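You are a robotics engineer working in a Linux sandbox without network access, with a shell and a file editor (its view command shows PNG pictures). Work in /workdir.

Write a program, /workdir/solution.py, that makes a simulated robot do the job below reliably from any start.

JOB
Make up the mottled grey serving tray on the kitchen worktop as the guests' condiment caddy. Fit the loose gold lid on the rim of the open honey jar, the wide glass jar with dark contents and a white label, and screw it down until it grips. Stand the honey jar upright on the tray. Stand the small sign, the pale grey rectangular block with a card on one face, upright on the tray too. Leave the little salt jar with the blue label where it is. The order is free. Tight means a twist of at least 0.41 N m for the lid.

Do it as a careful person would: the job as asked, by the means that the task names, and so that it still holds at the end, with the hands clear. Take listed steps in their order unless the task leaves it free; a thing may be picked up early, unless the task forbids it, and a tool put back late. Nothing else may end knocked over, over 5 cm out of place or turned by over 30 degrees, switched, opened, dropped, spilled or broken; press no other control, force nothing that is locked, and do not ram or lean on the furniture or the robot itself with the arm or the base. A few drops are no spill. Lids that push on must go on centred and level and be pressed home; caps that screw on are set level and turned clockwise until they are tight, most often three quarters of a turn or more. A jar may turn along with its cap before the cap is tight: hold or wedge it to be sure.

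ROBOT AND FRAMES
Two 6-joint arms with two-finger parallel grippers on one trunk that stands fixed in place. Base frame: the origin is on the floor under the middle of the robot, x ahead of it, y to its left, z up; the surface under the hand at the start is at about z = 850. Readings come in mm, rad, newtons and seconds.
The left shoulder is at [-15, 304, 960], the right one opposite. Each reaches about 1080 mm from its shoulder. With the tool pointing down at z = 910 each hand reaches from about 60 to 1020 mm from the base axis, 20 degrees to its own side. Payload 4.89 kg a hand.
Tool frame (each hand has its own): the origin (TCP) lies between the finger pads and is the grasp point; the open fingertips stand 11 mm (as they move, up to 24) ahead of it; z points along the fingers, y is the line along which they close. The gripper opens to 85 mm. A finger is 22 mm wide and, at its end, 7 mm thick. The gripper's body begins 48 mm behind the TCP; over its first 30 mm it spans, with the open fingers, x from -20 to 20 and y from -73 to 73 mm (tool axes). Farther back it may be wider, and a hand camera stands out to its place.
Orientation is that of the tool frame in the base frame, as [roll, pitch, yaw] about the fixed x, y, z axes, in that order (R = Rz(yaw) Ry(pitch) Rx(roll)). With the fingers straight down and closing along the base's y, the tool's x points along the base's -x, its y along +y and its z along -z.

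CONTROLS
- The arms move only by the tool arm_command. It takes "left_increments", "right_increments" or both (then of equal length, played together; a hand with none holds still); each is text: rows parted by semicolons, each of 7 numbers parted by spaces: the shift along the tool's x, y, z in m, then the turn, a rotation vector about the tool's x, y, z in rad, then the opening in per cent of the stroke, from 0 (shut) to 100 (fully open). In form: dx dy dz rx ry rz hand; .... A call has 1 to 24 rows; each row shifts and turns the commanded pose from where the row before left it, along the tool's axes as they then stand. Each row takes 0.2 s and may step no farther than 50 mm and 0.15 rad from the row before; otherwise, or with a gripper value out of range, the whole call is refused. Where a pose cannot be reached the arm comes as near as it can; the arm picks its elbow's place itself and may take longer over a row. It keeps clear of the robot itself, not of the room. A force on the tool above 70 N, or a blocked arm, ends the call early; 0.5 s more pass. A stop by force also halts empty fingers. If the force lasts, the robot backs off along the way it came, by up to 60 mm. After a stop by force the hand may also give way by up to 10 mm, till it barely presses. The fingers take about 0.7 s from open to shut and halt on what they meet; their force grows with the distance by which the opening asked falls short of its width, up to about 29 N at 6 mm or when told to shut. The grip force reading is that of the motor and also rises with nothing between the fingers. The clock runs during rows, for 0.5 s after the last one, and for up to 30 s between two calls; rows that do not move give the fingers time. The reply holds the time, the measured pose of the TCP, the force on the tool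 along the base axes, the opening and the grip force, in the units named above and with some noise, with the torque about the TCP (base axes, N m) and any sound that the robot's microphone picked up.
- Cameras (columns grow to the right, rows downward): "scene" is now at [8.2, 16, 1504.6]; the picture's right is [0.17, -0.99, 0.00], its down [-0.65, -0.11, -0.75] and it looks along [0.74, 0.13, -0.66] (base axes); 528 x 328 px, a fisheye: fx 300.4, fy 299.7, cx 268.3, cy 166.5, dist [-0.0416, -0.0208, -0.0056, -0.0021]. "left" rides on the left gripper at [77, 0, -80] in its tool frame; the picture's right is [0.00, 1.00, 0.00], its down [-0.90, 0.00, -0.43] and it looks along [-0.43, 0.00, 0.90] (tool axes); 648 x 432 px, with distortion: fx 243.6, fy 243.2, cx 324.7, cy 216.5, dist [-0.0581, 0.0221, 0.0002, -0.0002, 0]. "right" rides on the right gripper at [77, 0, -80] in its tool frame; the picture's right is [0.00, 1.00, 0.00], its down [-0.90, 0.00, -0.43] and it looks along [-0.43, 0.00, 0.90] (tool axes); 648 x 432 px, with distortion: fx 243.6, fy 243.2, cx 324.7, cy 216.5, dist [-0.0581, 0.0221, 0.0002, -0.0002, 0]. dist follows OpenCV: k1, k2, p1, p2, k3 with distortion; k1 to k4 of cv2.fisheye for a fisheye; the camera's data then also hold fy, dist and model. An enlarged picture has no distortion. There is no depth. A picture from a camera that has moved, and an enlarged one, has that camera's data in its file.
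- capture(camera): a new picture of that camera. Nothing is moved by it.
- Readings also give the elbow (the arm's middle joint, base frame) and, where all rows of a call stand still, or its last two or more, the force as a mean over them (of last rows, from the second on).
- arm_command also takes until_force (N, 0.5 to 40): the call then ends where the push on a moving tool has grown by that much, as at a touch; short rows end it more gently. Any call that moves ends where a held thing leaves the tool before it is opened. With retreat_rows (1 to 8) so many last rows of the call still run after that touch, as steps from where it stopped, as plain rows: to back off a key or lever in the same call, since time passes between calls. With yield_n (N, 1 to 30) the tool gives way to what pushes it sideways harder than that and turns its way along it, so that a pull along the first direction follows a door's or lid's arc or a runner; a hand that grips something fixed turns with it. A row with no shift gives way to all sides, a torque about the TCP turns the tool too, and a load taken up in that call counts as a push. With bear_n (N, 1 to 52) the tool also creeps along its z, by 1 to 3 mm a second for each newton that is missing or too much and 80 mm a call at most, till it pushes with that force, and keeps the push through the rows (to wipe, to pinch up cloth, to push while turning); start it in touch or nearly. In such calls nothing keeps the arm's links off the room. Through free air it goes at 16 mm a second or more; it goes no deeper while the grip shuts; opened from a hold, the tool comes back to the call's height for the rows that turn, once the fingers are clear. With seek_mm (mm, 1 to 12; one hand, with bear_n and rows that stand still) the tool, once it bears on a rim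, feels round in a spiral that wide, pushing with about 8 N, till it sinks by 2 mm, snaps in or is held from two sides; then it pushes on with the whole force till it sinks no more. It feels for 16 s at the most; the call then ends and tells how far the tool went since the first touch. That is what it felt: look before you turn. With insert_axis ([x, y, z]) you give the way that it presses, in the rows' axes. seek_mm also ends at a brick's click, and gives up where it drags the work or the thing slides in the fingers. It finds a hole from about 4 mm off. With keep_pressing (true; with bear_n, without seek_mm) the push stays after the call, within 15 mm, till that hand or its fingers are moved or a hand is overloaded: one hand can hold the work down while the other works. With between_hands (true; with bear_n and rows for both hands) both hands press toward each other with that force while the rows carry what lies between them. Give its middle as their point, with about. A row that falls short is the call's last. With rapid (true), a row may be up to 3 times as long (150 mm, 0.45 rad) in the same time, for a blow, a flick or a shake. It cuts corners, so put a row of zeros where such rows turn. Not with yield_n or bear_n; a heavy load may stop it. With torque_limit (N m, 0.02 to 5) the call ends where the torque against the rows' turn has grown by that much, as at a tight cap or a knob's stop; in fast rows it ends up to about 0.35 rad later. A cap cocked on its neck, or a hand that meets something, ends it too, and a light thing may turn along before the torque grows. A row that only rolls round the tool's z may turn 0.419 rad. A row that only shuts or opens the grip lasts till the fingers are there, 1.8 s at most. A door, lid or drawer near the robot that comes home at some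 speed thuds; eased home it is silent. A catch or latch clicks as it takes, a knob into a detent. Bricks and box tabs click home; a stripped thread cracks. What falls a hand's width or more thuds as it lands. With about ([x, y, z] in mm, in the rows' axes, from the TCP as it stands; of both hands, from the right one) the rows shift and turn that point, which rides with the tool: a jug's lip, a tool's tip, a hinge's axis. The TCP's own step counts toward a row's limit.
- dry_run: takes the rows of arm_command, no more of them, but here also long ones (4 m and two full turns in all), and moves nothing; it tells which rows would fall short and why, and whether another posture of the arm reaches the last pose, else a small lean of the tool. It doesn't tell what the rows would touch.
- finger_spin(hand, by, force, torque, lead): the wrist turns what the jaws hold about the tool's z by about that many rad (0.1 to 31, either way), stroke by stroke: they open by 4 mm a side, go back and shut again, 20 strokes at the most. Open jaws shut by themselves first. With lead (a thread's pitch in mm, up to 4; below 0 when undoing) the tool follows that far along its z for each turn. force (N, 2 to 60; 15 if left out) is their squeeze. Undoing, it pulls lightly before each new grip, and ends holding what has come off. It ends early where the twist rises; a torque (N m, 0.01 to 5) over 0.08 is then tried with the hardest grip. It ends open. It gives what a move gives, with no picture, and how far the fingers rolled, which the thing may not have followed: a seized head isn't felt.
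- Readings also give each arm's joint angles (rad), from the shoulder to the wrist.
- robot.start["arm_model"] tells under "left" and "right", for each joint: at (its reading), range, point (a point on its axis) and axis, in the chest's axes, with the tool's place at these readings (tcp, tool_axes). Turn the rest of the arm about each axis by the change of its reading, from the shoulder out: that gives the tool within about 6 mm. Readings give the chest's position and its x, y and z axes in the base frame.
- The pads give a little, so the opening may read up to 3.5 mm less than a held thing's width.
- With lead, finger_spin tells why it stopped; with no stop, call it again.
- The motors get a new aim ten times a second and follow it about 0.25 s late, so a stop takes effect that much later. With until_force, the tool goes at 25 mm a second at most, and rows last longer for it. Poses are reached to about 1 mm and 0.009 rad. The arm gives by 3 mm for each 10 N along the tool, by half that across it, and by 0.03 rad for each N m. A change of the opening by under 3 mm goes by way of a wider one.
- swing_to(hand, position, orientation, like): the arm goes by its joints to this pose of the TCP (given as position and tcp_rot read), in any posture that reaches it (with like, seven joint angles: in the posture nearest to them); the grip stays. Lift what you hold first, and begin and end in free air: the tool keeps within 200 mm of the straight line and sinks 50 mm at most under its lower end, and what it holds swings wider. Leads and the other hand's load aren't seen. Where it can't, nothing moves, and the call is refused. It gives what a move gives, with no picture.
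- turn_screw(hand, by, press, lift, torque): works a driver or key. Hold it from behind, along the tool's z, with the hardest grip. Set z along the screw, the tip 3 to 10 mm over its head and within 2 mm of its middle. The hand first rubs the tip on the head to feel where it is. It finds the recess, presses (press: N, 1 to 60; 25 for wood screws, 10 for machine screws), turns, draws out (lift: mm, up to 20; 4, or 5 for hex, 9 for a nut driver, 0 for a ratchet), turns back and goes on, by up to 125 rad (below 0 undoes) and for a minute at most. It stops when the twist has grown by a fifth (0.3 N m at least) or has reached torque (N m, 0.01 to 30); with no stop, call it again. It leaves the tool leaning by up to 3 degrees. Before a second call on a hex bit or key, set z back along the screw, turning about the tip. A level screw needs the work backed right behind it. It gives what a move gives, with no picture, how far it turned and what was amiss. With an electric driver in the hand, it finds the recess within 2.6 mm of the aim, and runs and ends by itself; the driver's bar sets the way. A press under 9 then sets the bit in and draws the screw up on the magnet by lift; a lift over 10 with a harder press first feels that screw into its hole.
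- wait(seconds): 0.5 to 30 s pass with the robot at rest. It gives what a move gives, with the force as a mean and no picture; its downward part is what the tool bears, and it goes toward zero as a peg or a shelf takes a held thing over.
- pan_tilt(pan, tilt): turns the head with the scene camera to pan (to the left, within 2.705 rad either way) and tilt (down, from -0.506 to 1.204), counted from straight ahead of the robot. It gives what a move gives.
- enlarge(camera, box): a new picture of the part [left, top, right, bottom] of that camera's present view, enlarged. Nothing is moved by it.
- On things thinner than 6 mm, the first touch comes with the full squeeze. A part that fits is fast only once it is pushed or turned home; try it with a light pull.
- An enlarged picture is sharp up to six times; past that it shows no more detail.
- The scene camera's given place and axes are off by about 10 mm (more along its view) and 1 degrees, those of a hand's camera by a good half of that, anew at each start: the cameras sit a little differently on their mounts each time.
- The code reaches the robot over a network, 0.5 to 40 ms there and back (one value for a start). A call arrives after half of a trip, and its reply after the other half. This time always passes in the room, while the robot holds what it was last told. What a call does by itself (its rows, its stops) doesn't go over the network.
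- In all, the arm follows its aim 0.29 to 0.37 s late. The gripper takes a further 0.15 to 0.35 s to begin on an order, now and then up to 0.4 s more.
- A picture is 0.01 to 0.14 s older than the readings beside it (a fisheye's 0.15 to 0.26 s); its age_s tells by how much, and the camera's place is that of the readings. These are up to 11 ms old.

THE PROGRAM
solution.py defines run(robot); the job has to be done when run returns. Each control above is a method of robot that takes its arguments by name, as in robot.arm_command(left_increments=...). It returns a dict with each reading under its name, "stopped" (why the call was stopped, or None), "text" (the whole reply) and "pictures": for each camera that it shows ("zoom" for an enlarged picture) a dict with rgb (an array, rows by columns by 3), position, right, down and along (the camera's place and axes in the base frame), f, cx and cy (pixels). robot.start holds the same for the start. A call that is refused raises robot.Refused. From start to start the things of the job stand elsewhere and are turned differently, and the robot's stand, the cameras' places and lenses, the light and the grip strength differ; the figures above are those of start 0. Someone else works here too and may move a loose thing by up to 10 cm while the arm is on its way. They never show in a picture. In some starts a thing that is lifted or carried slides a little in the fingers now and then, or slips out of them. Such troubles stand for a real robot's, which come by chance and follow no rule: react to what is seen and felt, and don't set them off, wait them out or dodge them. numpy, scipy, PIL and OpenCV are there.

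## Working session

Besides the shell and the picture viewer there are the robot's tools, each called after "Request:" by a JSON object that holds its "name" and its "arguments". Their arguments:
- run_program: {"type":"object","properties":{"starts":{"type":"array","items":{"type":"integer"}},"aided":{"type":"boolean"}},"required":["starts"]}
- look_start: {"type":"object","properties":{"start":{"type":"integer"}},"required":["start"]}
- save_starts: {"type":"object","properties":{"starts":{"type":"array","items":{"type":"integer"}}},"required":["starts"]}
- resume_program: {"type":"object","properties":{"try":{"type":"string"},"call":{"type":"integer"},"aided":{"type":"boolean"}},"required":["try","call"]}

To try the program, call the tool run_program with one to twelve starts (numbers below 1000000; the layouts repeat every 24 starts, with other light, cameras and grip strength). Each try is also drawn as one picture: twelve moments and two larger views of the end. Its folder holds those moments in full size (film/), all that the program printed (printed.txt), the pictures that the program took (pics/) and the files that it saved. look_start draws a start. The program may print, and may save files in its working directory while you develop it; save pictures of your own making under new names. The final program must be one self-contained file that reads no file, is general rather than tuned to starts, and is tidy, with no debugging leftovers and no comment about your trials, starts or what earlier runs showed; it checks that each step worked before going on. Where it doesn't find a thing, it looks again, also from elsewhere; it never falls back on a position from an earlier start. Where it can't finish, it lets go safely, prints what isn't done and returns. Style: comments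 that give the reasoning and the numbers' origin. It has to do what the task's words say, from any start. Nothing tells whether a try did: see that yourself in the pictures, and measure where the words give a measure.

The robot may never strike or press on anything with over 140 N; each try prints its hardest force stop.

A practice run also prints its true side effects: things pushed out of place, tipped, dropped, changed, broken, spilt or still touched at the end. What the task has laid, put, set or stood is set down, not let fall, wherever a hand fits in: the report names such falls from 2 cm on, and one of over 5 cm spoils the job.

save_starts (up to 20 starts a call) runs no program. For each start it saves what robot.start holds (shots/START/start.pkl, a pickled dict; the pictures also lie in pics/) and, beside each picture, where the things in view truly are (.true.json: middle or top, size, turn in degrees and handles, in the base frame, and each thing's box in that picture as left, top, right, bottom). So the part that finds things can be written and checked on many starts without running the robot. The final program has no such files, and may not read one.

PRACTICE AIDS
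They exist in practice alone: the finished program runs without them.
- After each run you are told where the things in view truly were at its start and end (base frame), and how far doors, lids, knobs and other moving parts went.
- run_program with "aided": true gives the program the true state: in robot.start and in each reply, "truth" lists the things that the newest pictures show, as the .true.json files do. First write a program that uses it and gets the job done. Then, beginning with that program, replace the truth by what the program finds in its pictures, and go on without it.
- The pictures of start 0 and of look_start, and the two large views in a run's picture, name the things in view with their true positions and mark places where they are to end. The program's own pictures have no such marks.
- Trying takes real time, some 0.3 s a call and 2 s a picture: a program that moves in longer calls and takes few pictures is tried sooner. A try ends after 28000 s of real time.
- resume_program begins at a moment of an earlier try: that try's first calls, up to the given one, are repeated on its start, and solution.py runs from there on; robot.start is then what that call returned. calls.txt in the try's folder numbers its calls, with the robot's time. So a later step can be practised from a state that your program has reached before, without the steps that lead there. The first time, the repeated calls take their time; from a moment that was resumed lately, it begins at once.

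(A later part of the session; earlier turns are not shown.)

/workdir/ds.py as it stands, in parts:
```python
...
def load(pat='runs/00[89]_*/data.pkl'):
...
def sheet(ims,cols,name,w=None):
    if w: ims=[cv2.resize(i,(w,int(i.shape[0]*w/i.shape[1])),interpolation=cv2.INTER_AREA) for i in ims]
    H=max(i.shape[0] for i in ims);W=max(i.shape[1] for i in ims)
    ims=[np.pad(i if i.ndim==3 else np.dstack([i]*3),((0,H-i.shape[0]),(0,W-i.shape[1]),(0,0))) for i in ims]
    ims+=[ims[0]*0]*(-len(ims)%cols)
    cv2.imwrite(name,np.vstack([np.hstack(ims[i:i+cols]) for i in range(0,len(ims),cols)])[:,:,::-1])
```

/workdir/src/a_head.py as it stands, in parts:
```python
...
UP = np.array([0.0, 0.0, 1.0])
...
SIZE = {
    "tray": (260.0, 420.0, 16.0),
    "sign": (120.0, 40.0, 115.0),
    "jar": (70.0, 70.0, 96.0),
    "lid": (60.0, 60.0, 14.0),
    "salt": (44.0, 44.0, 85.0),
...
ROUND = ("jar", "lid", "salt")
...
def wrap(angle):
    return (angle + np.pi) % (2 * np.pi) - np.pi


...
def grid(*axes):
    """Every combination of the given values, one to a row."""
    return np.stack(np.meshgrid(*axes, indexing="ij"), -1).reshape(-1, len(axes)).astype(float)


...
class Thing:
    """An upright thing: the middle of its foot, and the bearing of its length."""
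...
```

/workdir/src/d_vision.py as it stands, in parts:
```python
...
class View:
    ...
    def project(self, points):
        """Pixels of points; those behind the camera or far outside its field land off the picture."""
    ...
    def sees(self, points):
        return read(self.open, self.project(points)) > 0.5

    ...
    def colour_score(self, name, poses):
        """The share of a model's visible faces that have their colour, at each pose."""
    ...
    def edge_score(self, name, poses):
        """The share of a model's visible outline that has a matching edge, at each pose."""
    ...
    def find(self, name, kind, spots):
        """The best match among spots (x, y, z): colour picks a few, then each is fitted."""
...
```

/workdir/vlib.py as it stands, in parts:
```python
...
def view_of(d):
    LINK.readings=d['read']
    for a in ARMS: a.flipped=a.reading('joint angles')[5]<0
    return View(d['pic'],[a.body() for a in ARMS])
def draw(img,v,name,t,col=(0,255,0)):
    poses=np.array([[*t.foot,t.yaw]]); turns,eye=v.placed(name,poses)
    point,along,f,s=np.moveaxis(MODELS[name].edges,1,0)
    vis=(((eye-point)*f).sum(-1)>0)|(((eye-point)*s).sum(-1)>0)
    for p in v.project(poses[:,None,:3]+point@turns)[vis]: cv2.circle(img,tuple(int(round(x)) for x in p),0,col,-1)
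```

```bash
cd /workdir && cat src/c_motion.py src/d_vision.py
```

```text
# Wall cupboards hang 470 mm above the worktop, from about 980 mm from the robot's axis on.
HEADROOM, HEADROOM_FROM = WORKTOP + 455.0, 940.0
FAST, GENTLE, SLOW = (40.0, 0.13), (18.0, 0.08), (8.0, 0.05)    # mm and rad to a row of 0.2 s


@dataclass
class Balls:
    """An arm as an obstacle."""
    places: np.ndarray
    radii: np.ndarray

    def distance(self, points):
        apart = np.linalg.norm(points[..., None, :] - self.places, axis=-1)
        return (apart - self.radii).min(-1)

    def hide(self, eye, points):
        """Which of the points the balls hide from an eye."""
        rays = (points - eye) / np.linalg.norm(points - eye, axis=-1, keepdims=True)
        centres = self.places - eye
        along = np.maximum(rays @ centres.T, 0)
        return ((centres ** 2).sum(-1) - along ** 2 < self.radii ** 2).any(-1)


class Link:
    """The robot's controls, with the newest readings at hand."""

    def __init__(self, robot):
        self.robot = robot
        self.readings = robot.start

    def call(self, control, **arguments):
        try:
            reply = getattr(self.robot, control)(**arguments)
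        except self.robot.Refused as refusal:
            raise Setback(f"{control} was refused: {refusal}") from refusal
        if "time_s" in reply:
            self.readings = reply
        return reply


class Arm:
    """Moves one arm and checks poses for it."""

    def __init__(self, link, side):
        self.link, self.side = link, side
        self.kinematics = Kinematics(link.robot.start, side)
        self.flipped = False
        self.opening = STROKE       # the gap that the fingers were last told
        # At rest the hand hangs 440 mm from the arm's base, 28 degrees outward: there
        # neither hand nor elbow stands between the head camera and the worktop.
        outward = -self.kinematics.mirror * np.radians(28)
        x, y, _ = self.kinematics.base + 440 * level(outward)
        self.rest = np.array([x, y, HIGH + 20, outward + np.pi, 0.0])

    def reading(self, name):
        return np.array(self.link.readings[f"{self.side}_{name}"], float)

    @property
    def axes(self):
        return Rotation.from_euler("xyz", self.reading("tcp_rot")).as_matrix()

    @property
    def pose(self):
        axes = self.axes
        return np.array([*self.reading("position"), np.arctan2(axes[0, 1], -axes[1, 1]),
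                         np.arctan2(axes[2, 0], -axes[2, 2])])

    @property
    def gap(self):
        return float(self.reading("finger_gap"))

    def balls(self, poses, hand, flipped=None):
        """Joint angles, spare reach, and the places and radii of the hand's and arm's balls."""
        flipped = self.flipped if flipped is None else flipped
        joints, spare, (places, radii) = self.kinematics.solve(poses, flipped)
        carried = poses[..., None, :3] + hand[:, :3] @ np.swapaxes(tool_axes(poses), -1, -2)
        return joints, spare, np.concatenate([carried, places], -2), np.r_[hand[:, 3], radii]

    def body(self, pose=None, gap=None):
        """The arm as an obstacle, by default as it stands."""
        hand = hand_balls(self.gap if gap is None else gap)
        return Balls(*self.balls(self.pose if pose is None else pose, hand)[2:])

    def room(self, poses, obstacles, hand, target=None, flipped=None):
        """The least gap to anything at each pose; below zero where the pose is out of reach.

        The fingers may be at the target and near the worktop; the rest of the arm may not.
        """
        _, spare, places, radii = self.balls(poses, hand, flipped)
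        over = places[..., 2] - radii - WORKTOP
        over[..., :FINGER_BALLS] += CLEAR
        outside = np.hypot(places[..., 0], places[..., 1]) + radii - HEADROOM_FROM
        gaps = np.minimum(over, np.maximum(HEADROOM - places[..., 2] - radii, -outside))
        for obstacle in obstacles:
            first = FINGER_BALLS if obstacle is target else 0
            gaps[..., first:] = np.minimum(
                gaps[..., first:], obstacle.distance(places[..., first:, :]) - radii[first:])
        return np.where(spare > 0, gaps.min(-1), -1.0)

    def unwound(self, poses, flipped=None):
        """The poses with whole turns added to their headings so that the last joint stays in range."""
        poses = np.array(poses, float)
        joints = self.kinematics.solve(poses, self.flipped if flipped is None else flipped)[0]
        expected = self.kinematics.mirror * (joints[:, 0] - joints[:, 6])
        expected += poses[0, 3] - expected[0]
        poses[:, 3] = expected + wrap(poses[:, 3] - expected)
        return poses

    def passes(self, poses, obstacles, hand, target=None, flipped=None):
        """Whether the straight lines through the poses are clear and in reach throughout."""
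        path = through(*self.unwound(poses, flipped))
        joints = self.kinematics.solve(path, self.flipped if flipped is None else flipped)[0]
        if np.abs(np.diff(joints, axis=0)).max() > 0.5:     # a joint would jump round its end
            return False
        room = self.room(path, obstacles, hand, target, flipped)
        # A hand that stands tight already may still leave, as long as it comes no closer.
        return room.min() >= min(CLEAR, max(room[0] - 1.0, 0.0))

    def move(self, *poses, pace=FAST, **options):
        """Goes through the poses, easing in and out of each. Returns why it stopped, if it did."""
        stops = self.unwound([self.pose, *poses])
        position, axes = stops[0, :3], self.axes
        for a, b in zip(stops, stops[1:]):
            even = max(np.linalg.norm(b[:3] - a[:3]) / pace[0], np.linalg.norm(b[3:] - a[3:]) / pace[1])
            # The first and last rows are half as long as the others.
            steps = np.r_[0.5, np.ones(int(np.ceil(max(even - 1, 0)))), 0.5]
            rows = []
            for pose in a + np.outer(np.cumsum(steps) / steps.sum(), b - a):
                following = tool_axes(pose)
                rows.append([*(axes.T @ (pose[:3] - position) / 1000),
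                             *Rotation.from_matrix(axes.T @ following).as_rotvec()])
                position, axes = pose[:3], following
            stopped = self.play(rows, **options)
            if stopped:
                return stopped
        return None

    def play(self, rows, **options):
        """Sends rows of shifts and turns, 24 to a call. Returns why it stopped, if it did."""
        percent = 100 * self.opening / STROKE
        lines = [" ".join(f"{value:.6f}" for value in (*row, percent)) for row in rows]
        for first in range(0, len(lines), 24):
            increments = {f"{self.side}_increments": "; ".join(lines[first:first + 24])}
            stopped = self.link.call("arm_command", **increments, **options)["stopped"]
            if stopped:
                return stopped
        return None

    def go(self, *poses, pace=FAST, within=None, **options):
        """Moves, and insists on arriving; with within (mm), corrects what is left over."""
        for _ in range(3):
            stopped = self.move(*poses, pace=pace, **options)
            miss = np.linalg.norm(self.pose[:3] - poses[-1][:3])
            if stopped or miss > 12:
                raise Setback(f"the {self.side} hand stopped {miss:.0f} mm short: {stopped}")
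            if within is None or miss < within:
                return
            poses = poses[-1:]

    def fingers(self, gap):
        self.opening = float(np.clip(gap, 0, STROKE))
        self.play([[0] * 6])

    def travel(self, goal, obstacles, hand=None, pace=FAST):
        """Goes to a pose over the top of the things, by way of the arm's easy middle if need be."""
        hand = hand_balls(self.opening) if hand is None else hand
        here = self.pose
        if np.linalg.norm(here[:3] - goal[:3]) < 3 and np.abs(wrap(here[3:] - goal[3:])).max() < 0.02:
            return
        inner = [[self.drawn_in(pose, by) for by in (0, 80, 200)] for pose in (here, goal)]
        ways = [[goal]] if min(here[2], goal[2]) >= HIGH - 30 else []
        ways += [[a, b, goal] for a in inner[0] for b in inner[1]]
        for way in ways:
            way = [pose for last, pose in zip([here, *way], way) if np.abs(pose - last).max() > 0.01]
            if self.passes([here, *way], obstacles, hand):
                return self.go(*way, pace=pace)
        raise Setback(f"no clear way for the {self.side} hand")

    def drawn_in(self, pose, by):
        """The pose raised over the things and drawn toward the arm's base."""
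        return shifted(raised(pose), -by * level(bearing(pose[:3] - self.kinematics.base)))

    def swing(self, pose, flipped):
        """Goes by the joints to a pose in the other posture of the wrist."""
        joints = self.kinematics.solve(pose, flipped)[0]
        orientation = Rotation.from_matrix(tool_axes(pose)).as_euler("xyz")
        self.link.call("swing_to", hand=self.side, position=pose[:3].tolist(),
                       orientation=orientation.tolist(), like=joints.tolist())
        self.flipped = bool(self.reading("joint angles")[5] < 0)
        if self.flipped != flipped or np.linalg.norm(self.pose[:3] - pose[:3]) > 12:
            raise Setback(f"the {self.side} wrist did not change its posture")


# ---------------------------------------------------------------------------- seeing

class Model:
    """What a kind of thing looks like: samples of its edges and of its coloured faces.

    An edge sample is a point, its direction and the normals of the two faces that meet
    there. A round model is always turned with its x axis toward the camera.
    """

    def __init__(self):
        self.edges = np.empty((0, 4, 3))
        self.patches = {}

    def edge(self, *parts):
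        self.edges = np.concatenate([self.edges, np.stack(np.broadcast_arrays(*parts), 1)])
        return self

    def ring(self, radius, height, upper=UP):
        out = level(np.linspace(0, 2 * np.pi, 28, endpoint=False))
        return self.edge(radius * out + height * UP, np.cross(UP, out), out, out if upper is None else upper)

    def flanks(self, radius, low, high):
        points = grid([0], [-radius, radius], np.linspace(low, high, 8))
        return self.edge(points, UP, level(np.zeros(1)), -level(np.zeros(1)))

    def patch(self, colour, points, normals=UP):
        both = np.stack(np.broadcast_arrays(points, normals), 1)
        self.patches[colour] = np.concatenate([self.patches.get(colour, both[:0]), both])
        return self

    def disc(self, colour, radius, height):
        polar = grid(np.linspace(0, 2 * np.pi, 8, endpoint=False), [0.45 * radius, 0.85 * radius])
        return self.patch(colour, level(polar[:, 0]) * polar[:, 1:] + height * UP)

    def band(self, colour, radius, low, high):
        spots = grid(np.linspace(-0.9, 0.9, 7), np.linspace(low, high, 4))
        return self.patch(colour, radius * level(spots[:, 0]) + spots[:, 1:] * UP, level(spots[:, 0]))

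    def block(self, colour, size):
        half = np.array(size) / 2
        for k in range(3):
            along, first, second = np.roll(np.eye(3), -k, axis=0)
            run = np.outer(np.linspace(-0.85, 0.85, int(size[k] / 12) + 1), along)
            for a, b in grid([-1, 1], [-1, 1]):
                self.edge((run + a * first + b * second) * half + half[2] * UP, along, a * first, b * second)
            spots = grid([-0.75, -0.25, 0.25, 0.75], [-0.75, -0.25, 0.25, 0.75]) @ [first, second]
            for way in (-1, 1):
                self.patch(colour, (spots + way * along) * half + half[2] * UP, way * along)
        return self

    def dish(self, colour, size, corner):
        """A rectangle with round corners."""
        inner = np.array([size[0] / 2 - corner, size[1] / 2 - corner, 0])
        for quarter in np.arange(4) * np.pi / 2:
            out = level(quarter + np.linspace(0, np.pi / 2, 5))
            arc = np.sign(out[2]) * inner + corner * out + size[2] * UP
            self.edge(arc, np.cross(UP, out), UP, -UP)
            ahead = np.cross(UP, out[-1])
            side = np.outer(np.linspace(0.08, 0.92, 12) * 2 * np.abs(ahead @ inner), ahead)
            self.edge(arc[-1] + side, ahead, UP, -UP)
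        spots = grid(np.linspace(-0.44, 0.44, 7), np.linspace(-0.46, 0.46, 11), [0.6]) * size
        return self.patch(colour, spots[np.linalg.norm(np.maximum(np.abs(spots) - inner, 0), axis=1) < corner])


def jar_body():
    """Radius 35 mm up to the shoulder at 68 mm; the label runs from 10 to 58 mm."""
    return Model().ring(35, 68).ring(34, 5, None).flanks(35, 6, 66).band("honey or label", 35, 14, 54)


# Radii and heights are measured in enlarged pictures of the things.
MODELS = {
    "tray": Model().dish("mauve", SIZE["tray"], 62),
    "sign": Model().block("pale", SIZE["sign"]),
    "jar": jar_body().ring(25, 96).ring(25, 81).disc("honey", 16, 70),
    "shut jar": jar_body().ring(28.5, 99).disc("gold", 28, 100),
    "lid": Model().ring(28.5, 13).ring(29.7, 0, None).disc("gold", 28, 14),
    "salt": Model().ring(18.5, 85).ring(20, 4, None).flanks(18.5, 68, 85).flanks(21, 6, 58)
                   .disc("gold", 17, 85).band("blue", 22, 20, 52),
}


def ramp(values, low, high):
    return np.clip((values - low) / (high - low), 0, 1)


def colour_maps(rgb):
    """How much each pixel looks like each surface, from 0 to 1.

    Ratios between the channels are used, as brightness varies from start to start. The
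    worktop, walls and floor are grey, so the picture's median hue is its colour cast.
    """
    soft = cv2.GaussianBlur(rgb.astype(np.float32), (0, 0), 0.8)
    lit = soft[::4, ::4][(soft[::4, ::4].min(-1) > 20) & (soft[::4, ::4].max(-1) < 245)]
    cast = np.median(lit / lit.mean(-1, keepdims=True), 0) if len(lit) else np.ones(3)
    red, green, blue = np.moveaxis(soft / np.clip(cast, 0.93, 1.07).astype(np.float32), -1, 0)
    most, least = np.maximum(np.maximum(red, green), blue), np.minimum(np.minimum(red, green), blue)
    dull = 1 - ramp((most - least) / (most + 10), 0.22, 0.34)
    mauve = ramp(((red + blue) / 2 - green) / (green + 10), 0.0, 0.045) * dull * ramp(most, 40, 65)
    honey = ramp((red - np.maximum(green, blue)) / (red + 8), 0.06, 0.25) * (1 - ramp(green, 70, 110))
    white = ramp(least, 70, 120) * dull
    return {
        "mauve": mauve,
        "pale": np.maximum(mauve * ramp(most, 55, 85), 0.8 * white),
        "gold": ramp((np.minimum(red, green) - blue) / (most + 15), 0.08, 0.25) * ramp(green / (red + 1), 0.55, 0.68),
        "blue": ramp((blue - red) / (blue + 20), 0.25, 0.5),
        "honey": honey,
        "honey or label": np.maximum(honey, 0.8 * white),
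    }


def edge_field(rgb):
    """Edge strength (0 to 1) times the cosine and sine of twice the edge normal's angle.

    The logarithm makes an edge between two dark things count as much as a bright one;
    0.04 a pixel is well above the slope of the worktop's mottling and the cameras' grain.
    """
    shade = cv2.GaussianBlur(np.log(rgb.astype(np.float32) + 14), (0, 0), 0.8)
    gx, gy = cv2.Sobel(shade, -1, 1, 0) / 8, cv2.Sobel(shade, -1, 0, 1) / 8
    cos, sin, energy = (cv2.GaussianBlur(part.mean(-1), (0, 0), 0.8)
                        for part in (gx * gx - gy * gy, 2 * gx * gy, gx * gx + gy * gy))
    weight = 1 / (energy + 0.04 ** 2)
    return cos * weight, sin * weight


def read(image, pixels):
    """The image's values at pixels, interpolated."""
    flat = pixels.reshape(-1, pixels.shape[-2], 2).astype(np.float32)
    values = [cv2.remap(image, flat[k:k + 30000], None, cv2.INTER_LINEAR) for k in range(0, len(flat), 30000)]
    return np.concatenate(values).reshape(pixels.shape[:-1] + image.shape[2:])


class View:
    """A picture, with the means to find things in it."""

    def __init__(self, picture, blockers=()):
        self.picture = picture
        self.rgb = picture["rgb"]
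        self.eye = np.array(picture["position"], float)
        self.axes = np.array([picture["right"], picture["down"], picture["along"]], float)
        self.colours = colour_maps(self.rgb)
        self.edges = edge_field(self.rgb)
        self.open = np.ones(self.rgb.shape[:2], np.float32)     # 0 where the robot is in the way
        for balls in blockers:
            self.blank(balls)

    def project(self, points):
        """Pixels of points; those behind the camera or far outside its field land off the picture."""
        own = (points - self.eye) @ self.axes.T
        flat = own[..., :2] / np.maximum(own[..., 2:], 1e-3)
        radius = np.maximum(np.linalg.norm(flat, axis=-1, keepdims=True), 1e-9)
        lens, model = self.picture.get("dist"), self.picture.get("model")
        if model == "fisheye":
            angle = np.minimum(np.arctan(radius), 1.25)
            flat = flat * angle / radius * np.polyval([*lens[3::-1], 1], angle ** 2)
        elif model == "radial":
            flat = flat * np.polyval([lens[1], lens[0], 1], np.minimum(radius, 2.5) ** 2)
        focal = self.picture["f"], self.picture.get("fy", self.picture["f"])
        return np.clip(flat * focal + (self.picture["cx"], self.picture["cy"]), -3000, 3000)

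    def blank(self, balls):
        """Marks the parts of the picture that these balls cover."""
        for place, radius in zip(balls.places, balls.radii):
            sight = place - self.eye
            if sight @ self.axes[2] > radius:
                across = np.linalg.svd(sight[None])[2][1:]
                outline = place + (radius + 4) * level(np.linspace(0, 2 * np.pi, 16))[:, :2] @ across
                cv2.fillConvexPoly(self.open, self.project(outline).round().astype(np.int32), 0)

    def sees(self, points):
        return read(self.open, self.project(points)) > 0.5

    def placed(self, name, poses):
        """The rotations of a model at poses (x, y, z, yaw), and the camera in its own axes."""
        toward = self.eye - poses[:, :3]
        yaw = poses[:, 3] if name in ("tray", "sign") else bearing(toward)
        turns = Rotation.from_rotvec(np.outer(yaw, UP)).as_matrix()
        return np.swapaxes(turns, 1, 2), toward[:, None] @ turns

    def colour_score(self, name, poses):
        """The share of a model's visible faces that have their colour, at each pose."""
        turns, eye = self.placed(name, poses)
        shares = []
        for colour, patch in MODELS[name].patches.items():
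            sight = eye - patch[:, 0]
            facing = np.maximum((sight * patch[:, 1]).sum(-1) / np.linalg.norm(sight, axis=-1), 0)
            pixels = self.project(poses[:, None, :3] + patch[:, 0] @ turns)
            weight = facing * read(self.open, pixels)
            shares.append([(weight * read(self.colours[colour], pixels)).sum(-1),
                           np.maximum(weight.sum(-1), 0.6 * facing.sum(-1))])
        found, possible = np.sum(shares, 0)
        return found / (possible + 1e-6)

    def edge_score(self, name, poses):
        """The share of a model's visible outline that has a matching edge, at each pose."""
        turns, eye = self.placed(name, poses)
        point, along, first, second = np.moveaxis(MODELS[name].edges, 1, 0)
        faces = sum((((eye - point) * normal).sum(-1) > 0).astype(int) for normal in (first, second))
        pixels = self.project(poses[:, None, :3] + point @ turns)
        du, dv = np.moveaxis(self.project(poses[:, None, :3] + (point + along) @ turns) - pixels, -1, 0)
        length = np.hypot(du, dv) + 1e-9
        match = -(read(self.edges[0], pixels) * (du * du - dv * dv)
                  + read(self.edges[1], pixels) * 2 * du * dv) / length ** 2
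        # Between two faces of the sign there is hardly an edge; its outline is what counts.
        shown = length * ((faces == 1) + (0.2 if name == "sign" else 1.0) * (faces == 2))
        weight = shown * read(self.open, pixels)
        return (weight * np.maximum(match, 0)).sum(-1) / (np.maximum(weight.sum(-1), 0.6 * shown.sum(-1)) + 1e-6)

    def fit(self, name, guess, reach, turn=0.0):
        """The best pose within reach (mm) and turn (rad) of a guess, and its score from 0 to 1."""
        pixel = np.linalg.norm(guess.foot - self.eye) / self.picture["f"]
        arm = max(SIZE[guess.kind][:2]) / 2
        step = max(1.5 * pixel, 2.0, reach / 12, turn * arm / 12)
        best = np.array([[*guess.foot, guess.yaw]])
        while True:
            shifts = step * np.arange(-np.ceil(reach / step), np.ceil(reach / step) + 1)
            turns = step / arm * np.arange(-np.ceil(turn * arm / step), np.ceil(turn * arm / step) + 1)
            poses = (best[:, None] + grid(shifts, shifts, [0], turns)).reshape(-1, 4)
            colour = self.colour_score(name, poses)
            likely = np.argsort(-colour)[:1500]
            poses, score = poses[likely], self.edge_score(name, poses[likely]) * (0.3 + 0.7 * colour[likely])
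            best = poses[np.argsort(-score)[:6]]
            if step < 0.6 * pixel:
                return Thing(guess.kind, *best[0]), float(score.max())
            reach, turn, step = step, (step / arm if turn else 0.0), step / 2

    def find(self, name, kind, spots):
        """The best match among spots (x, y, z): colour picks a few, then each is fitted."""
        yaws = np.arange(0, np.pi, np.pi / 12) if kind not in ROUND else [0.0]
        poses = np.concatenate([np.c_[spots, np.full(len(spots), yaw)] for yaw in yaws])
        colour = self.colour_score(name, poses)
        fits = []
        for _ in range(6):
            if colour.max() < 0.25:
                break
            pose = poses[colour.argmax()]
            fits.append(self.fit(name, Thing(kind, *pose), 30.0, 0.0 if kind in ROUND else 0.3))
            colour[np.linalg.norm(poses[:, :2] - pose[:2], axis=1) < 0.6 * SIZE[kind][0]] = 0
        return sorted(fits, key=lambda fit: -fit[1])
```

```bash
cd /workdir && cat exp_common.py exp_data.py ds.py vlib.py layouts.py mont.py
```

```text
import pickle
NAME={'breakfast honey jar':'jar','serving tray':'tray','wifi sign':'sign','lid':'lid','salt jar':'salt'}
def truth_things(lst):
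    return {NAME[t['name']]:Thing(NAME[t['name']],t['centre'][0],t['centre'][1],t['foot_top_z'][0],np.radians(t['yaw'])) for t in lst if t['name'] in NAME and t['centre'][2]<1010 and (t['name']!='lid' or t['size'][0]>50)}
CAM=np.array([77.,0,-80]); CAMAX=np.array([[0,1,0],[-.903,0,-.43],[-.43,0,.903]])
def pix(pic,P):
    d=P-pic['position']; x=d@pic['right'];y=d@pic['down'];z=d@pic['along']
    a=x/z;b=y/z;r=np.hypot(a,b)
    if pic.get('model')=='fisheye':
        t=np.arctan(r);k=pic['dist'];s=t*(1+k[0]*t**2+k[1]*t**4+k[2]*t**6+k[3]*t**8)/r
    else:
        k=pic['dist'];s=1+k[0]*r*r+k[1]*r**4
    return pic['cx']+pic['f']*a*s, pic['cy']+pic.get('fy',pic['f'])*b*s
import pickle
NAME={'breakfast honey jar':'jar','serving tray':'tray','wifi sign':'sign','lid':'lid','salt jar':'salt'}
def truth_things(lst):
    return {NAME[t['name']]:Thing(NAME[t['name']],t['centre'][0],t['centre'][1],t['foot_top_z'][0],np.radians(t['yaw'])) for t in lst if t['name'] in NAME}
CAM=np.array([77.,0,-80]); CAMAX=np.array([[0,1,0],[-.903,0,-.43],[-.43,0,.903]])
def pix(pic,P):
    d=P-pic['position']; x=d@pic['right'];y=d@pic['down'];z=d@pic['along']
    a=x/z;b=y/z;r=np.hypot(a,b)
    if pic.get('model')=='fisheye':
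        t=np.arctan(r);k=pic['dist'];s=t*(1+k[0]*t**2+k[1]*t**4+k[2]*t**6+k[3]*t**8)/r
    else:
        k=pic['dist'];s=1+k[0]*r*r+k[1]*r**4
    return pic['cx']+pic['f']*a*s, pic['cy']+pic.get('fy',pic['f'])*b*s
def run(robot):
    link=Link(robot); arms={s:Arm(link,s) for s in ('left','right')}; data=[]; th=truth_things(robot.start['truth'])
    rng=np.random.default_rng(int(robot.start['left_position'][0]*10))
    def keep(tag,cam,reply):
        th.update(truth_things(reply['truth']))
        pic=list(reply['pictures'].values())[0]
        data.append(dict(tag=tag,cam=cam,pic=pic,truth={k:vars(v).copy() for k,v in th.items()},read={k:v for k,v in link.readings.items() if k not in('pictures','truth','text')}))
        return pic
    for a in arms.values(): a.travel(a.rest,[])
    b=float(bearing(np.mean([robot.start[s+'_position'] for s in arms],0)))
    link.call('pan_tilt',pan=b,tilt=0.62); keep('wide','scene',link.call('capture',camera='scene'))
    mid=np.mean([t.foot for t in th.values()],0)
    link.call('pan_tilt',pan=float(bearing(mid)),tilt=float(np.arctan2(650,np.hypot(*mid[:2]))))
    keep('zoom','scene',link.call('enlarge',camera='scene',box=[132,60,396,268]))
    for s in arms: keep('rest',s,link.call('capture',camera=s))
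    obs=list(th.values())
    def look(arm,point,dist,tag,steep,heading=None):
        c=grid(np.arange(-np.pi,np.pi,0.26),np.radians(np.arange(-30,31,10)),np.radians([0,8,16,24]))
        poses=np.c_[np.zeros((len(c),3)),c[:,:2]]; ax=tool_axes(poses)
        ray=np.einsum('nij,nj->ni',ax,np.c_[-np.sin(c[:,2]),0*c[:,2],np.cos(c[:,2])])
        poses[:,:3]=point-dist*ray-ax@CAM
        ok=(arm.room(poses,obs,hand_balls(85))>15)&(-ray[:,2]>=steep)&(poses[:,2]>1000)
        if not ok.any(): print('no look',tag,arm.side); return False
        want=arm.pose[3] if heading is None else heading
        cost=np.where(ok,np.abs(wrap(poses[:,3]-want))+2*np.abs(poses[:,4])+3*(1+ray[:,2]),1e9)
        p=poses[cost.argmin()]; arm.travel(p,obs)
        pic=keep(tag+'_wide',arm.side,link.call('capture',camera=arm.side)) if heading is None else None
        ax=arm.axes; nom=dict(robot.start['pictures'][arm.side]); nom.update(position=arm.pose[:3]+ax@CAM,right=ax@CAMAX[0],down=ax@CAMAX[1],along=ax@CAMAX[2])
        u,v=pix(nom,point); w=190 if tag=='sign' else 130
        keep(tag,arm.side,link.call('enlarge',camera=arm.side,box=[int(u-w),int(max(v-w*.66,0)),int(u+w),int(v+w*.66)]))
        return True
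    arm=min(arms.values(),key=lambda a:np.linalg.norm(a.kinematics.base-th['jar'].foot))
    n=lambda: np.r_[rng.normal(0,10,2),0]
    look(arm,th['jar'].foot+96*UP+n(),200,'jar',0.8)
    h=arm.pose[3]
    for d in (1.5,-1.5): look(arm,th['jar'].foot+96*UP+n()*.3,150,'jar',0.99,h+d)
    if 'lid' in th: look(arm,th['lid'].foot+14*UP+n(),230,'lid',0.8)
    arm2=min(arms.values(),key=lambda a:np.linalg.norm(a.kinematics.base-th['sign'].foot))
    if arm2 is not arm: arm.travel(arm.rest,obs)
    if 'sign' in th: look(arm2,th['sign'].foot+80*UP+n(),250,'sign',0.7)
    link.call('wait',seconds=0.5)
    keep('zoom_arm','scene',link.call('enlarge',camera='scene',box=[132,60,396,268]))
    pickle.dump(data,open('data.pkl','wb'))
import glob,pickle,numpy as np,cv2
def load(pat='runs/00[89]_*/data.pkl'):
    out=[]
    for f in sorted(glob.glob(pat)):
        D=pickle.load(open(f,'rb')); tr={}
        for d in D:
            for k,v in d['truth'].items():
                if v['z']<900: tr[k]=v
        for d in D: d['truth']=tr; d['run']=f.split('/')[1]; out.append(d)
    return out
def sheet(ims,cols,name,w=None):
    if w: ims=[cv2.resize(i,(w,int(i.shape[0]*w/i.shape[1])),interpolation=cv2.INTER_AREA) for i in ims]
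    H=max(i.shape[0] for i in ims);W=max(i.shape[1] for i in ims)
    ims=[np.pad(i if i.ndim==3 else np.dstack([i]*3),((0,H-i.shape[0]),(0,W-i.shape[1]),(0,0))) for i in ims]
    ims+=[ims[0]*0]*(-len(ims)%cols)
    cv2.imwrite(name,np.vstack([np.hstack(ims[i:i+cols]) for i in range(0,len(ims),cols)])[:,:,::-1])
from ds import *
import time
exec(''.join(open(f'src/{n}.py').read() for n in ('a_head','b_arm','c_motion','d_vision')))
np.set_printoptions(precision=2,suppress=True,linewidth=200)
class FakeRobot: start=pickle.load(open('shots/0/start.pkl','rb'))
LINK=Link(FakeRobot()); ARMS=[Arm(LINK,s) for s in ('left','right')]
def view_of(d):
    LINK.readings=d['read']
    for a in ARMS: a.flipped=a.reading('joint angles')[5]<0
    return View(d['pic'],[a.body() for a in ARMS])
def draw(img,v,name,t,col=(0,255,0)):
    poses=np.array([[*t.foot,t.yaw]]); turns,eye=v.placed(name,poses)
    point,along,f,s=np.moveaxis(MODELS[name].edges,1,0)
    vis=(((eye-point)*f).sum(-1)>0)|(((eye-point)*s).sum(-1)>0)
    for p in v.project(poses[:,None,:3]+point@turns)[vis]: cv2.circle(img,tuple(int(round(x)) for x in p),0,col,-1)
import json, pickle, numpy as np
NAME={'breakfast honey jar':'jar','serving tray':'tray','wifi sign':'sign','lid':'lid','salt jar':'salt'}
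def truth_things(Thing,lst):
    return {NAME[t['name']]:Thing(NAME[t['name']],t['centre'][0],t['centre'][1],t['foot_top_z'][0],np.radians(t['yaw'])) for t in lst if t['name'] in NAME}
def layout(Thing,s):
    th={}
    for c in ['scene','left','right']:
        th.update(truth_things(Thing,json.load(open(f'shots/{s}/pics/000_{c}.true.json'))['things']))
    extra={9:{'salt':(770,-310)},13:{'salt':(690,305)},16:{'salt':(720,180),'lid':(590,230)},21:{'salt':(700,210)},23:{'salt':(650,150)}}
    for k,v in extra.get(s,{}).items(): th.setdefault(k,Thing(k,*v))
    return pickle.load(open(f'shots/{s}/start.pkl','rb')),th
import sys, cv2, numpy as np
# usage: mont.py out cols width files...
out,cols,w=sys.argv[1],int(sys.argv[2]),int(sys.argv[3])
ims=[]
for f in sys.argv[4:]:
    im=cv2.imread(f); im=cv2.resize(im,(w,int(im.shape[0]*w/im.shape[1])),interpolation=cv2.INTER_AREA)
    cv2.putText(im,'/'.join(f.split('/')[-3:]).replace('/pics','')[-34:],(3,14),0,0.45,(0,255,255),1); ims.append(im)
rows=[]
for i in range(0,len(ims),cols):
    r=ims[i:i+cols]; h=max(m.shape[0] for m in r)
    r=[np.pad(m,((0,h-m.shape[0]),(0,0),(0,0))) for m in r]+[np.zeros((h,w,3),np.uint8)]*(cols-len(r))
    rows.append(np.hstack(r))
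cv2.imwrite(out,np.vstack(rows))
```

```bash
cd /workdir && cat > t_find.py <<'EOF'
from vlib import *
import sys
D=load()
tags=sys.argv[1].split(',')
res={}
for d in D:
    if d['tag'] not in tags: continue
    t0=time.time(); v=view_of(d); line=f"{d['run']:12s} {d['tag']:9s}"
    for k,tr in d['truth'].items():
        t=Thing(**tr)
        mid=(t.foot+UP*SIZE[k][2]/2)[None,None]
        if not v.sees(mid).all(): continue
        c=np.array([t.x,t.y]) 
        R=500
        spots=grid(np.arange(-R,R,15.)+c[0]+3,np.arange(-R,R,15.)+c[1]+5,[850]) if k!='tray' else grid(np.arange(-R,R,40.)+c[0]+13,np.arange(-R,R,40.)+c[1]+5,[850])
        spots=spots[v.sees(spots[:,None]+UP*SIZE[k][2]/2)[:,0]]
        f=v.find(k,k,spots)
        good=[(a,s) for a,s in f if np.hypot(a.x-t.x,a.y-t.y)<45]
        bad=[s for a,s in f if np.hypot(a.x-t.x,a.y-t.y)>=45]
        if good:
            a,s=good[0]; e=f"{a.x-t.x:4.0f},{a.y-t.y:4.0f}"+(f",{np.degrees(wrap(2*(a.yaw-t.yaw))/2):3.0f}" if k not in ROUND else '')
        else: s=0;e='none'
        line+=f" | {k} {s:.2f}/{max(bad+[0]):.2f} {e}"
    print(line,f"{time.time()-t0:.1f}s",flush=True)
EOF
python3 t_find.py zoom
```

```text
008_start3   zoom      | jar 0.00/0.41 none | tray 0.82/0.35    1, -15,  1 | sign 0.00/0.32 none | lid 0.81/0.39    1, -12 | salt 0.54/0.25    7, -14 7.1s
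009_start24  zoom      | jar 0.00/0.30 none | tray 0.00/0.82 none | sign 0.00/0.38 none | lid 0.79/0.50  -29,  -6 | salt 0.66/0.29  -30,  -6 6.9s
009_start25  zoom      | jar 0.00/0.32 none | tray 0.86/0.35    9,   1, -0 | sign 0.00/0.42 none | salt 0.54/0.26    5,  -2 | lid 0.82/0.28    1,   3 6.8s
009_start26  zoom      | jar 0.00/0.32 none | tray 0.91/0.40    8,  20, -1 | sign 0.00/0.35 none | lid 0.79/0.51    2,  20 | salt 0.65/0.28    8,  19 6.5s
009_start28  zoom      | jar 0.45/0.32    8,  18 | tray 0.95/0.47    4,  17, -2 | sign 0.00/0.43 none | salt 0.53/0.23    5,  17 | lid 0.76/0.57    4,  18 7.0s
009_start29  zoom      | jar 0.57/0.28   13,   1 | tray 0.92/0.37    5,  11,  2 | sign 0.76/0.34    5,   5, -3 | lid 0.80/0.43   12,   0 | salt 0.71/0.28   19,  -1 6.1s
009_start31  zoom      | jar 0.55/0.30   10,   2 | tray 0.95/0.37   19,   2,  0 | sign 0.00/0.35 none | lid 0.76/0.49    9,   1 | salt 0.70/0.25   16,  -1 6.6s
009_start32  zoom      | jar 0.52/0.30  -18,   0 | tray 0.90/0.32  -20,   2,  1 | sign 0.00/0.42 none | salt 0.45/0.27  -10,  -1 | lid 0.80/0.00  -15,   1 8.1s
009_start37  zoom      | jar 0.53/0.20   -7,   0 | tray 0.92/0.44   -8,  -1, -2 | sign 0.43/0.34    6,  -1, 16 | lid 0.81/0.46   -7,   1 | salt 0.72/0.29   -5,   2 6.1s
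009_start40  zoom      | jar 0.49/0.28   10,   8 | tray 0.89/0.39    8,   8, -2 | sign 0.00/0.38 none | salt 0.50/0.27   14,   7 | lid 0.80/0.27    8,   7 6.8s
009_start45  zoom      | jar 0.46/0.20   25,  -2 | tray 0.00/0.54 none | sign 0.00/0.35 none | lid 0.86/0.51   34,  -8 | salt 0.64/0.27   42, -11 9.1s
009_start46  zoom      | jar 0.00/0.29 none | tray 0.89/0.33  -31, -16, -1 | sign 0.00/0.38 none | salt 0.53/0.30  -18,  -7 | lid 0.85/0.00  -21,  -9 6.4s
009_start47  zoom      | jar 0.54/0.23  -23, -22 | tray 0.00/0.74 none | lid 0.82/0.25  -27, -15 | salt 0.44/0.30  -36, -14 1.6s
```

```bash
cd /workdir && cat > t_show.py <<'EOF'
from vlib import *
import sys
D=load()
tags=sys.argv[1].split(','); ims=[]
for d in D:
    if d['tag'] not in tags: continue
    v=view_of(d); img=v.rgb.copy()
    line=d['run']
    for k in ('jar','sign'):
        if k not in d['truth']: continue
        t=Thing(**d['truth'][k])
        a,s=v.fit(k,t,45.,0.15 if k=='sign' else 0)
        P=np.array([[*a.foot,a.yaw]])
        line+=f" {k} {s:.2f} col {v.colour_score(k,P)[0]:.2f} edge {v.edge_score(k,P)[0]:.2f} d {a.x-t.x:.0f},{a.y-t.y:.0f}"
        draw(img,v,k,a)
        u=v.project(t.foot+50*UP).astype(int); h=60
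        pad=np.pad(np.hstack([v.rgb]),((h,h),(h,h),(0,0)));pad2=np.pad(img,((h,h),(h,h),(0,0)))
        if 0<u[0]<528 and 0<u[1]<528:
            ims.append(cv2.resize(np.hstack([p[u[1]:u[1]+2*h,u[0]:u[0]+2*h] for p in (pad,pad2)]),None,fx=1.6,fy=1.6))
    print(line)
sheet(ims,4,'/tmp/s.png')
EOF
python3 t_show.py zoom
```

```text
008_start3 jar 0.43 col 0.71 edge 0.54 d 4,-13 sign 0.78 col 0.78 edge 0.92 d 7,-11
009_start24 jar 0.49 col 0.72 edge 0.61 d -32,-8 sign 0.69 col 0.75 edge 0.84 d -40,-12
009_start25 jar 0.41 col 0.55 edge 0.60 d 2,3 sign 0.76 col 0.83 edge 0.86 d 8,4
009_start26 jar 0.43 col 0.63 edge 0.57 d 3,20 sign 0.77 col 0.76 edge 0.92 d 5,20
009_start28 jar 0.45 col 0.77 edge 0.54 d 8,19 sign 0.78 col 0.77 edge 0.93 d 14,18
009_start29 jar 0.57 col 0.96 edge 0.59 d 14,2 sign 0.77 col 0.73 edge 0.94 d 6,5
009_start31 jar 0.55 col 0.89 edge 0.59 d 10,2 sign 0.85 col 0.86 edge 0.95 d 17,6
009_start32 jar 0.52 col 0.86 edge 0.58 d -17,0 sign 0.71 col 0.67 edge 0.92 d -26,0
009_start37 jar 0.53 col 0.93 edge 0.55 d -7,0 sign 0.70 col 0.73 edge 0.86 d -6,1
009_start40 jar 0.49 col 0.73 edge 0.61 d 10,8 sign 0.72 col 0.68 edge 0.93 d 11,8
009_start45 jar 0.46 col 0.81 edge 0.53 d 25,-2 sign 0.64 col 0.64 edge 0.85 d 34,7
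009_start46 jar 0.36 col 0.45 edge 0.58 d -22,-8 sign 0.61 col 0.68 edge 0.79 d -21,-10
009_start47 jar 0.54 col 0.83 edge 0.61 d -23,-22 sign 0.23 col 0.18 edge 0.54 d 48,-8
```

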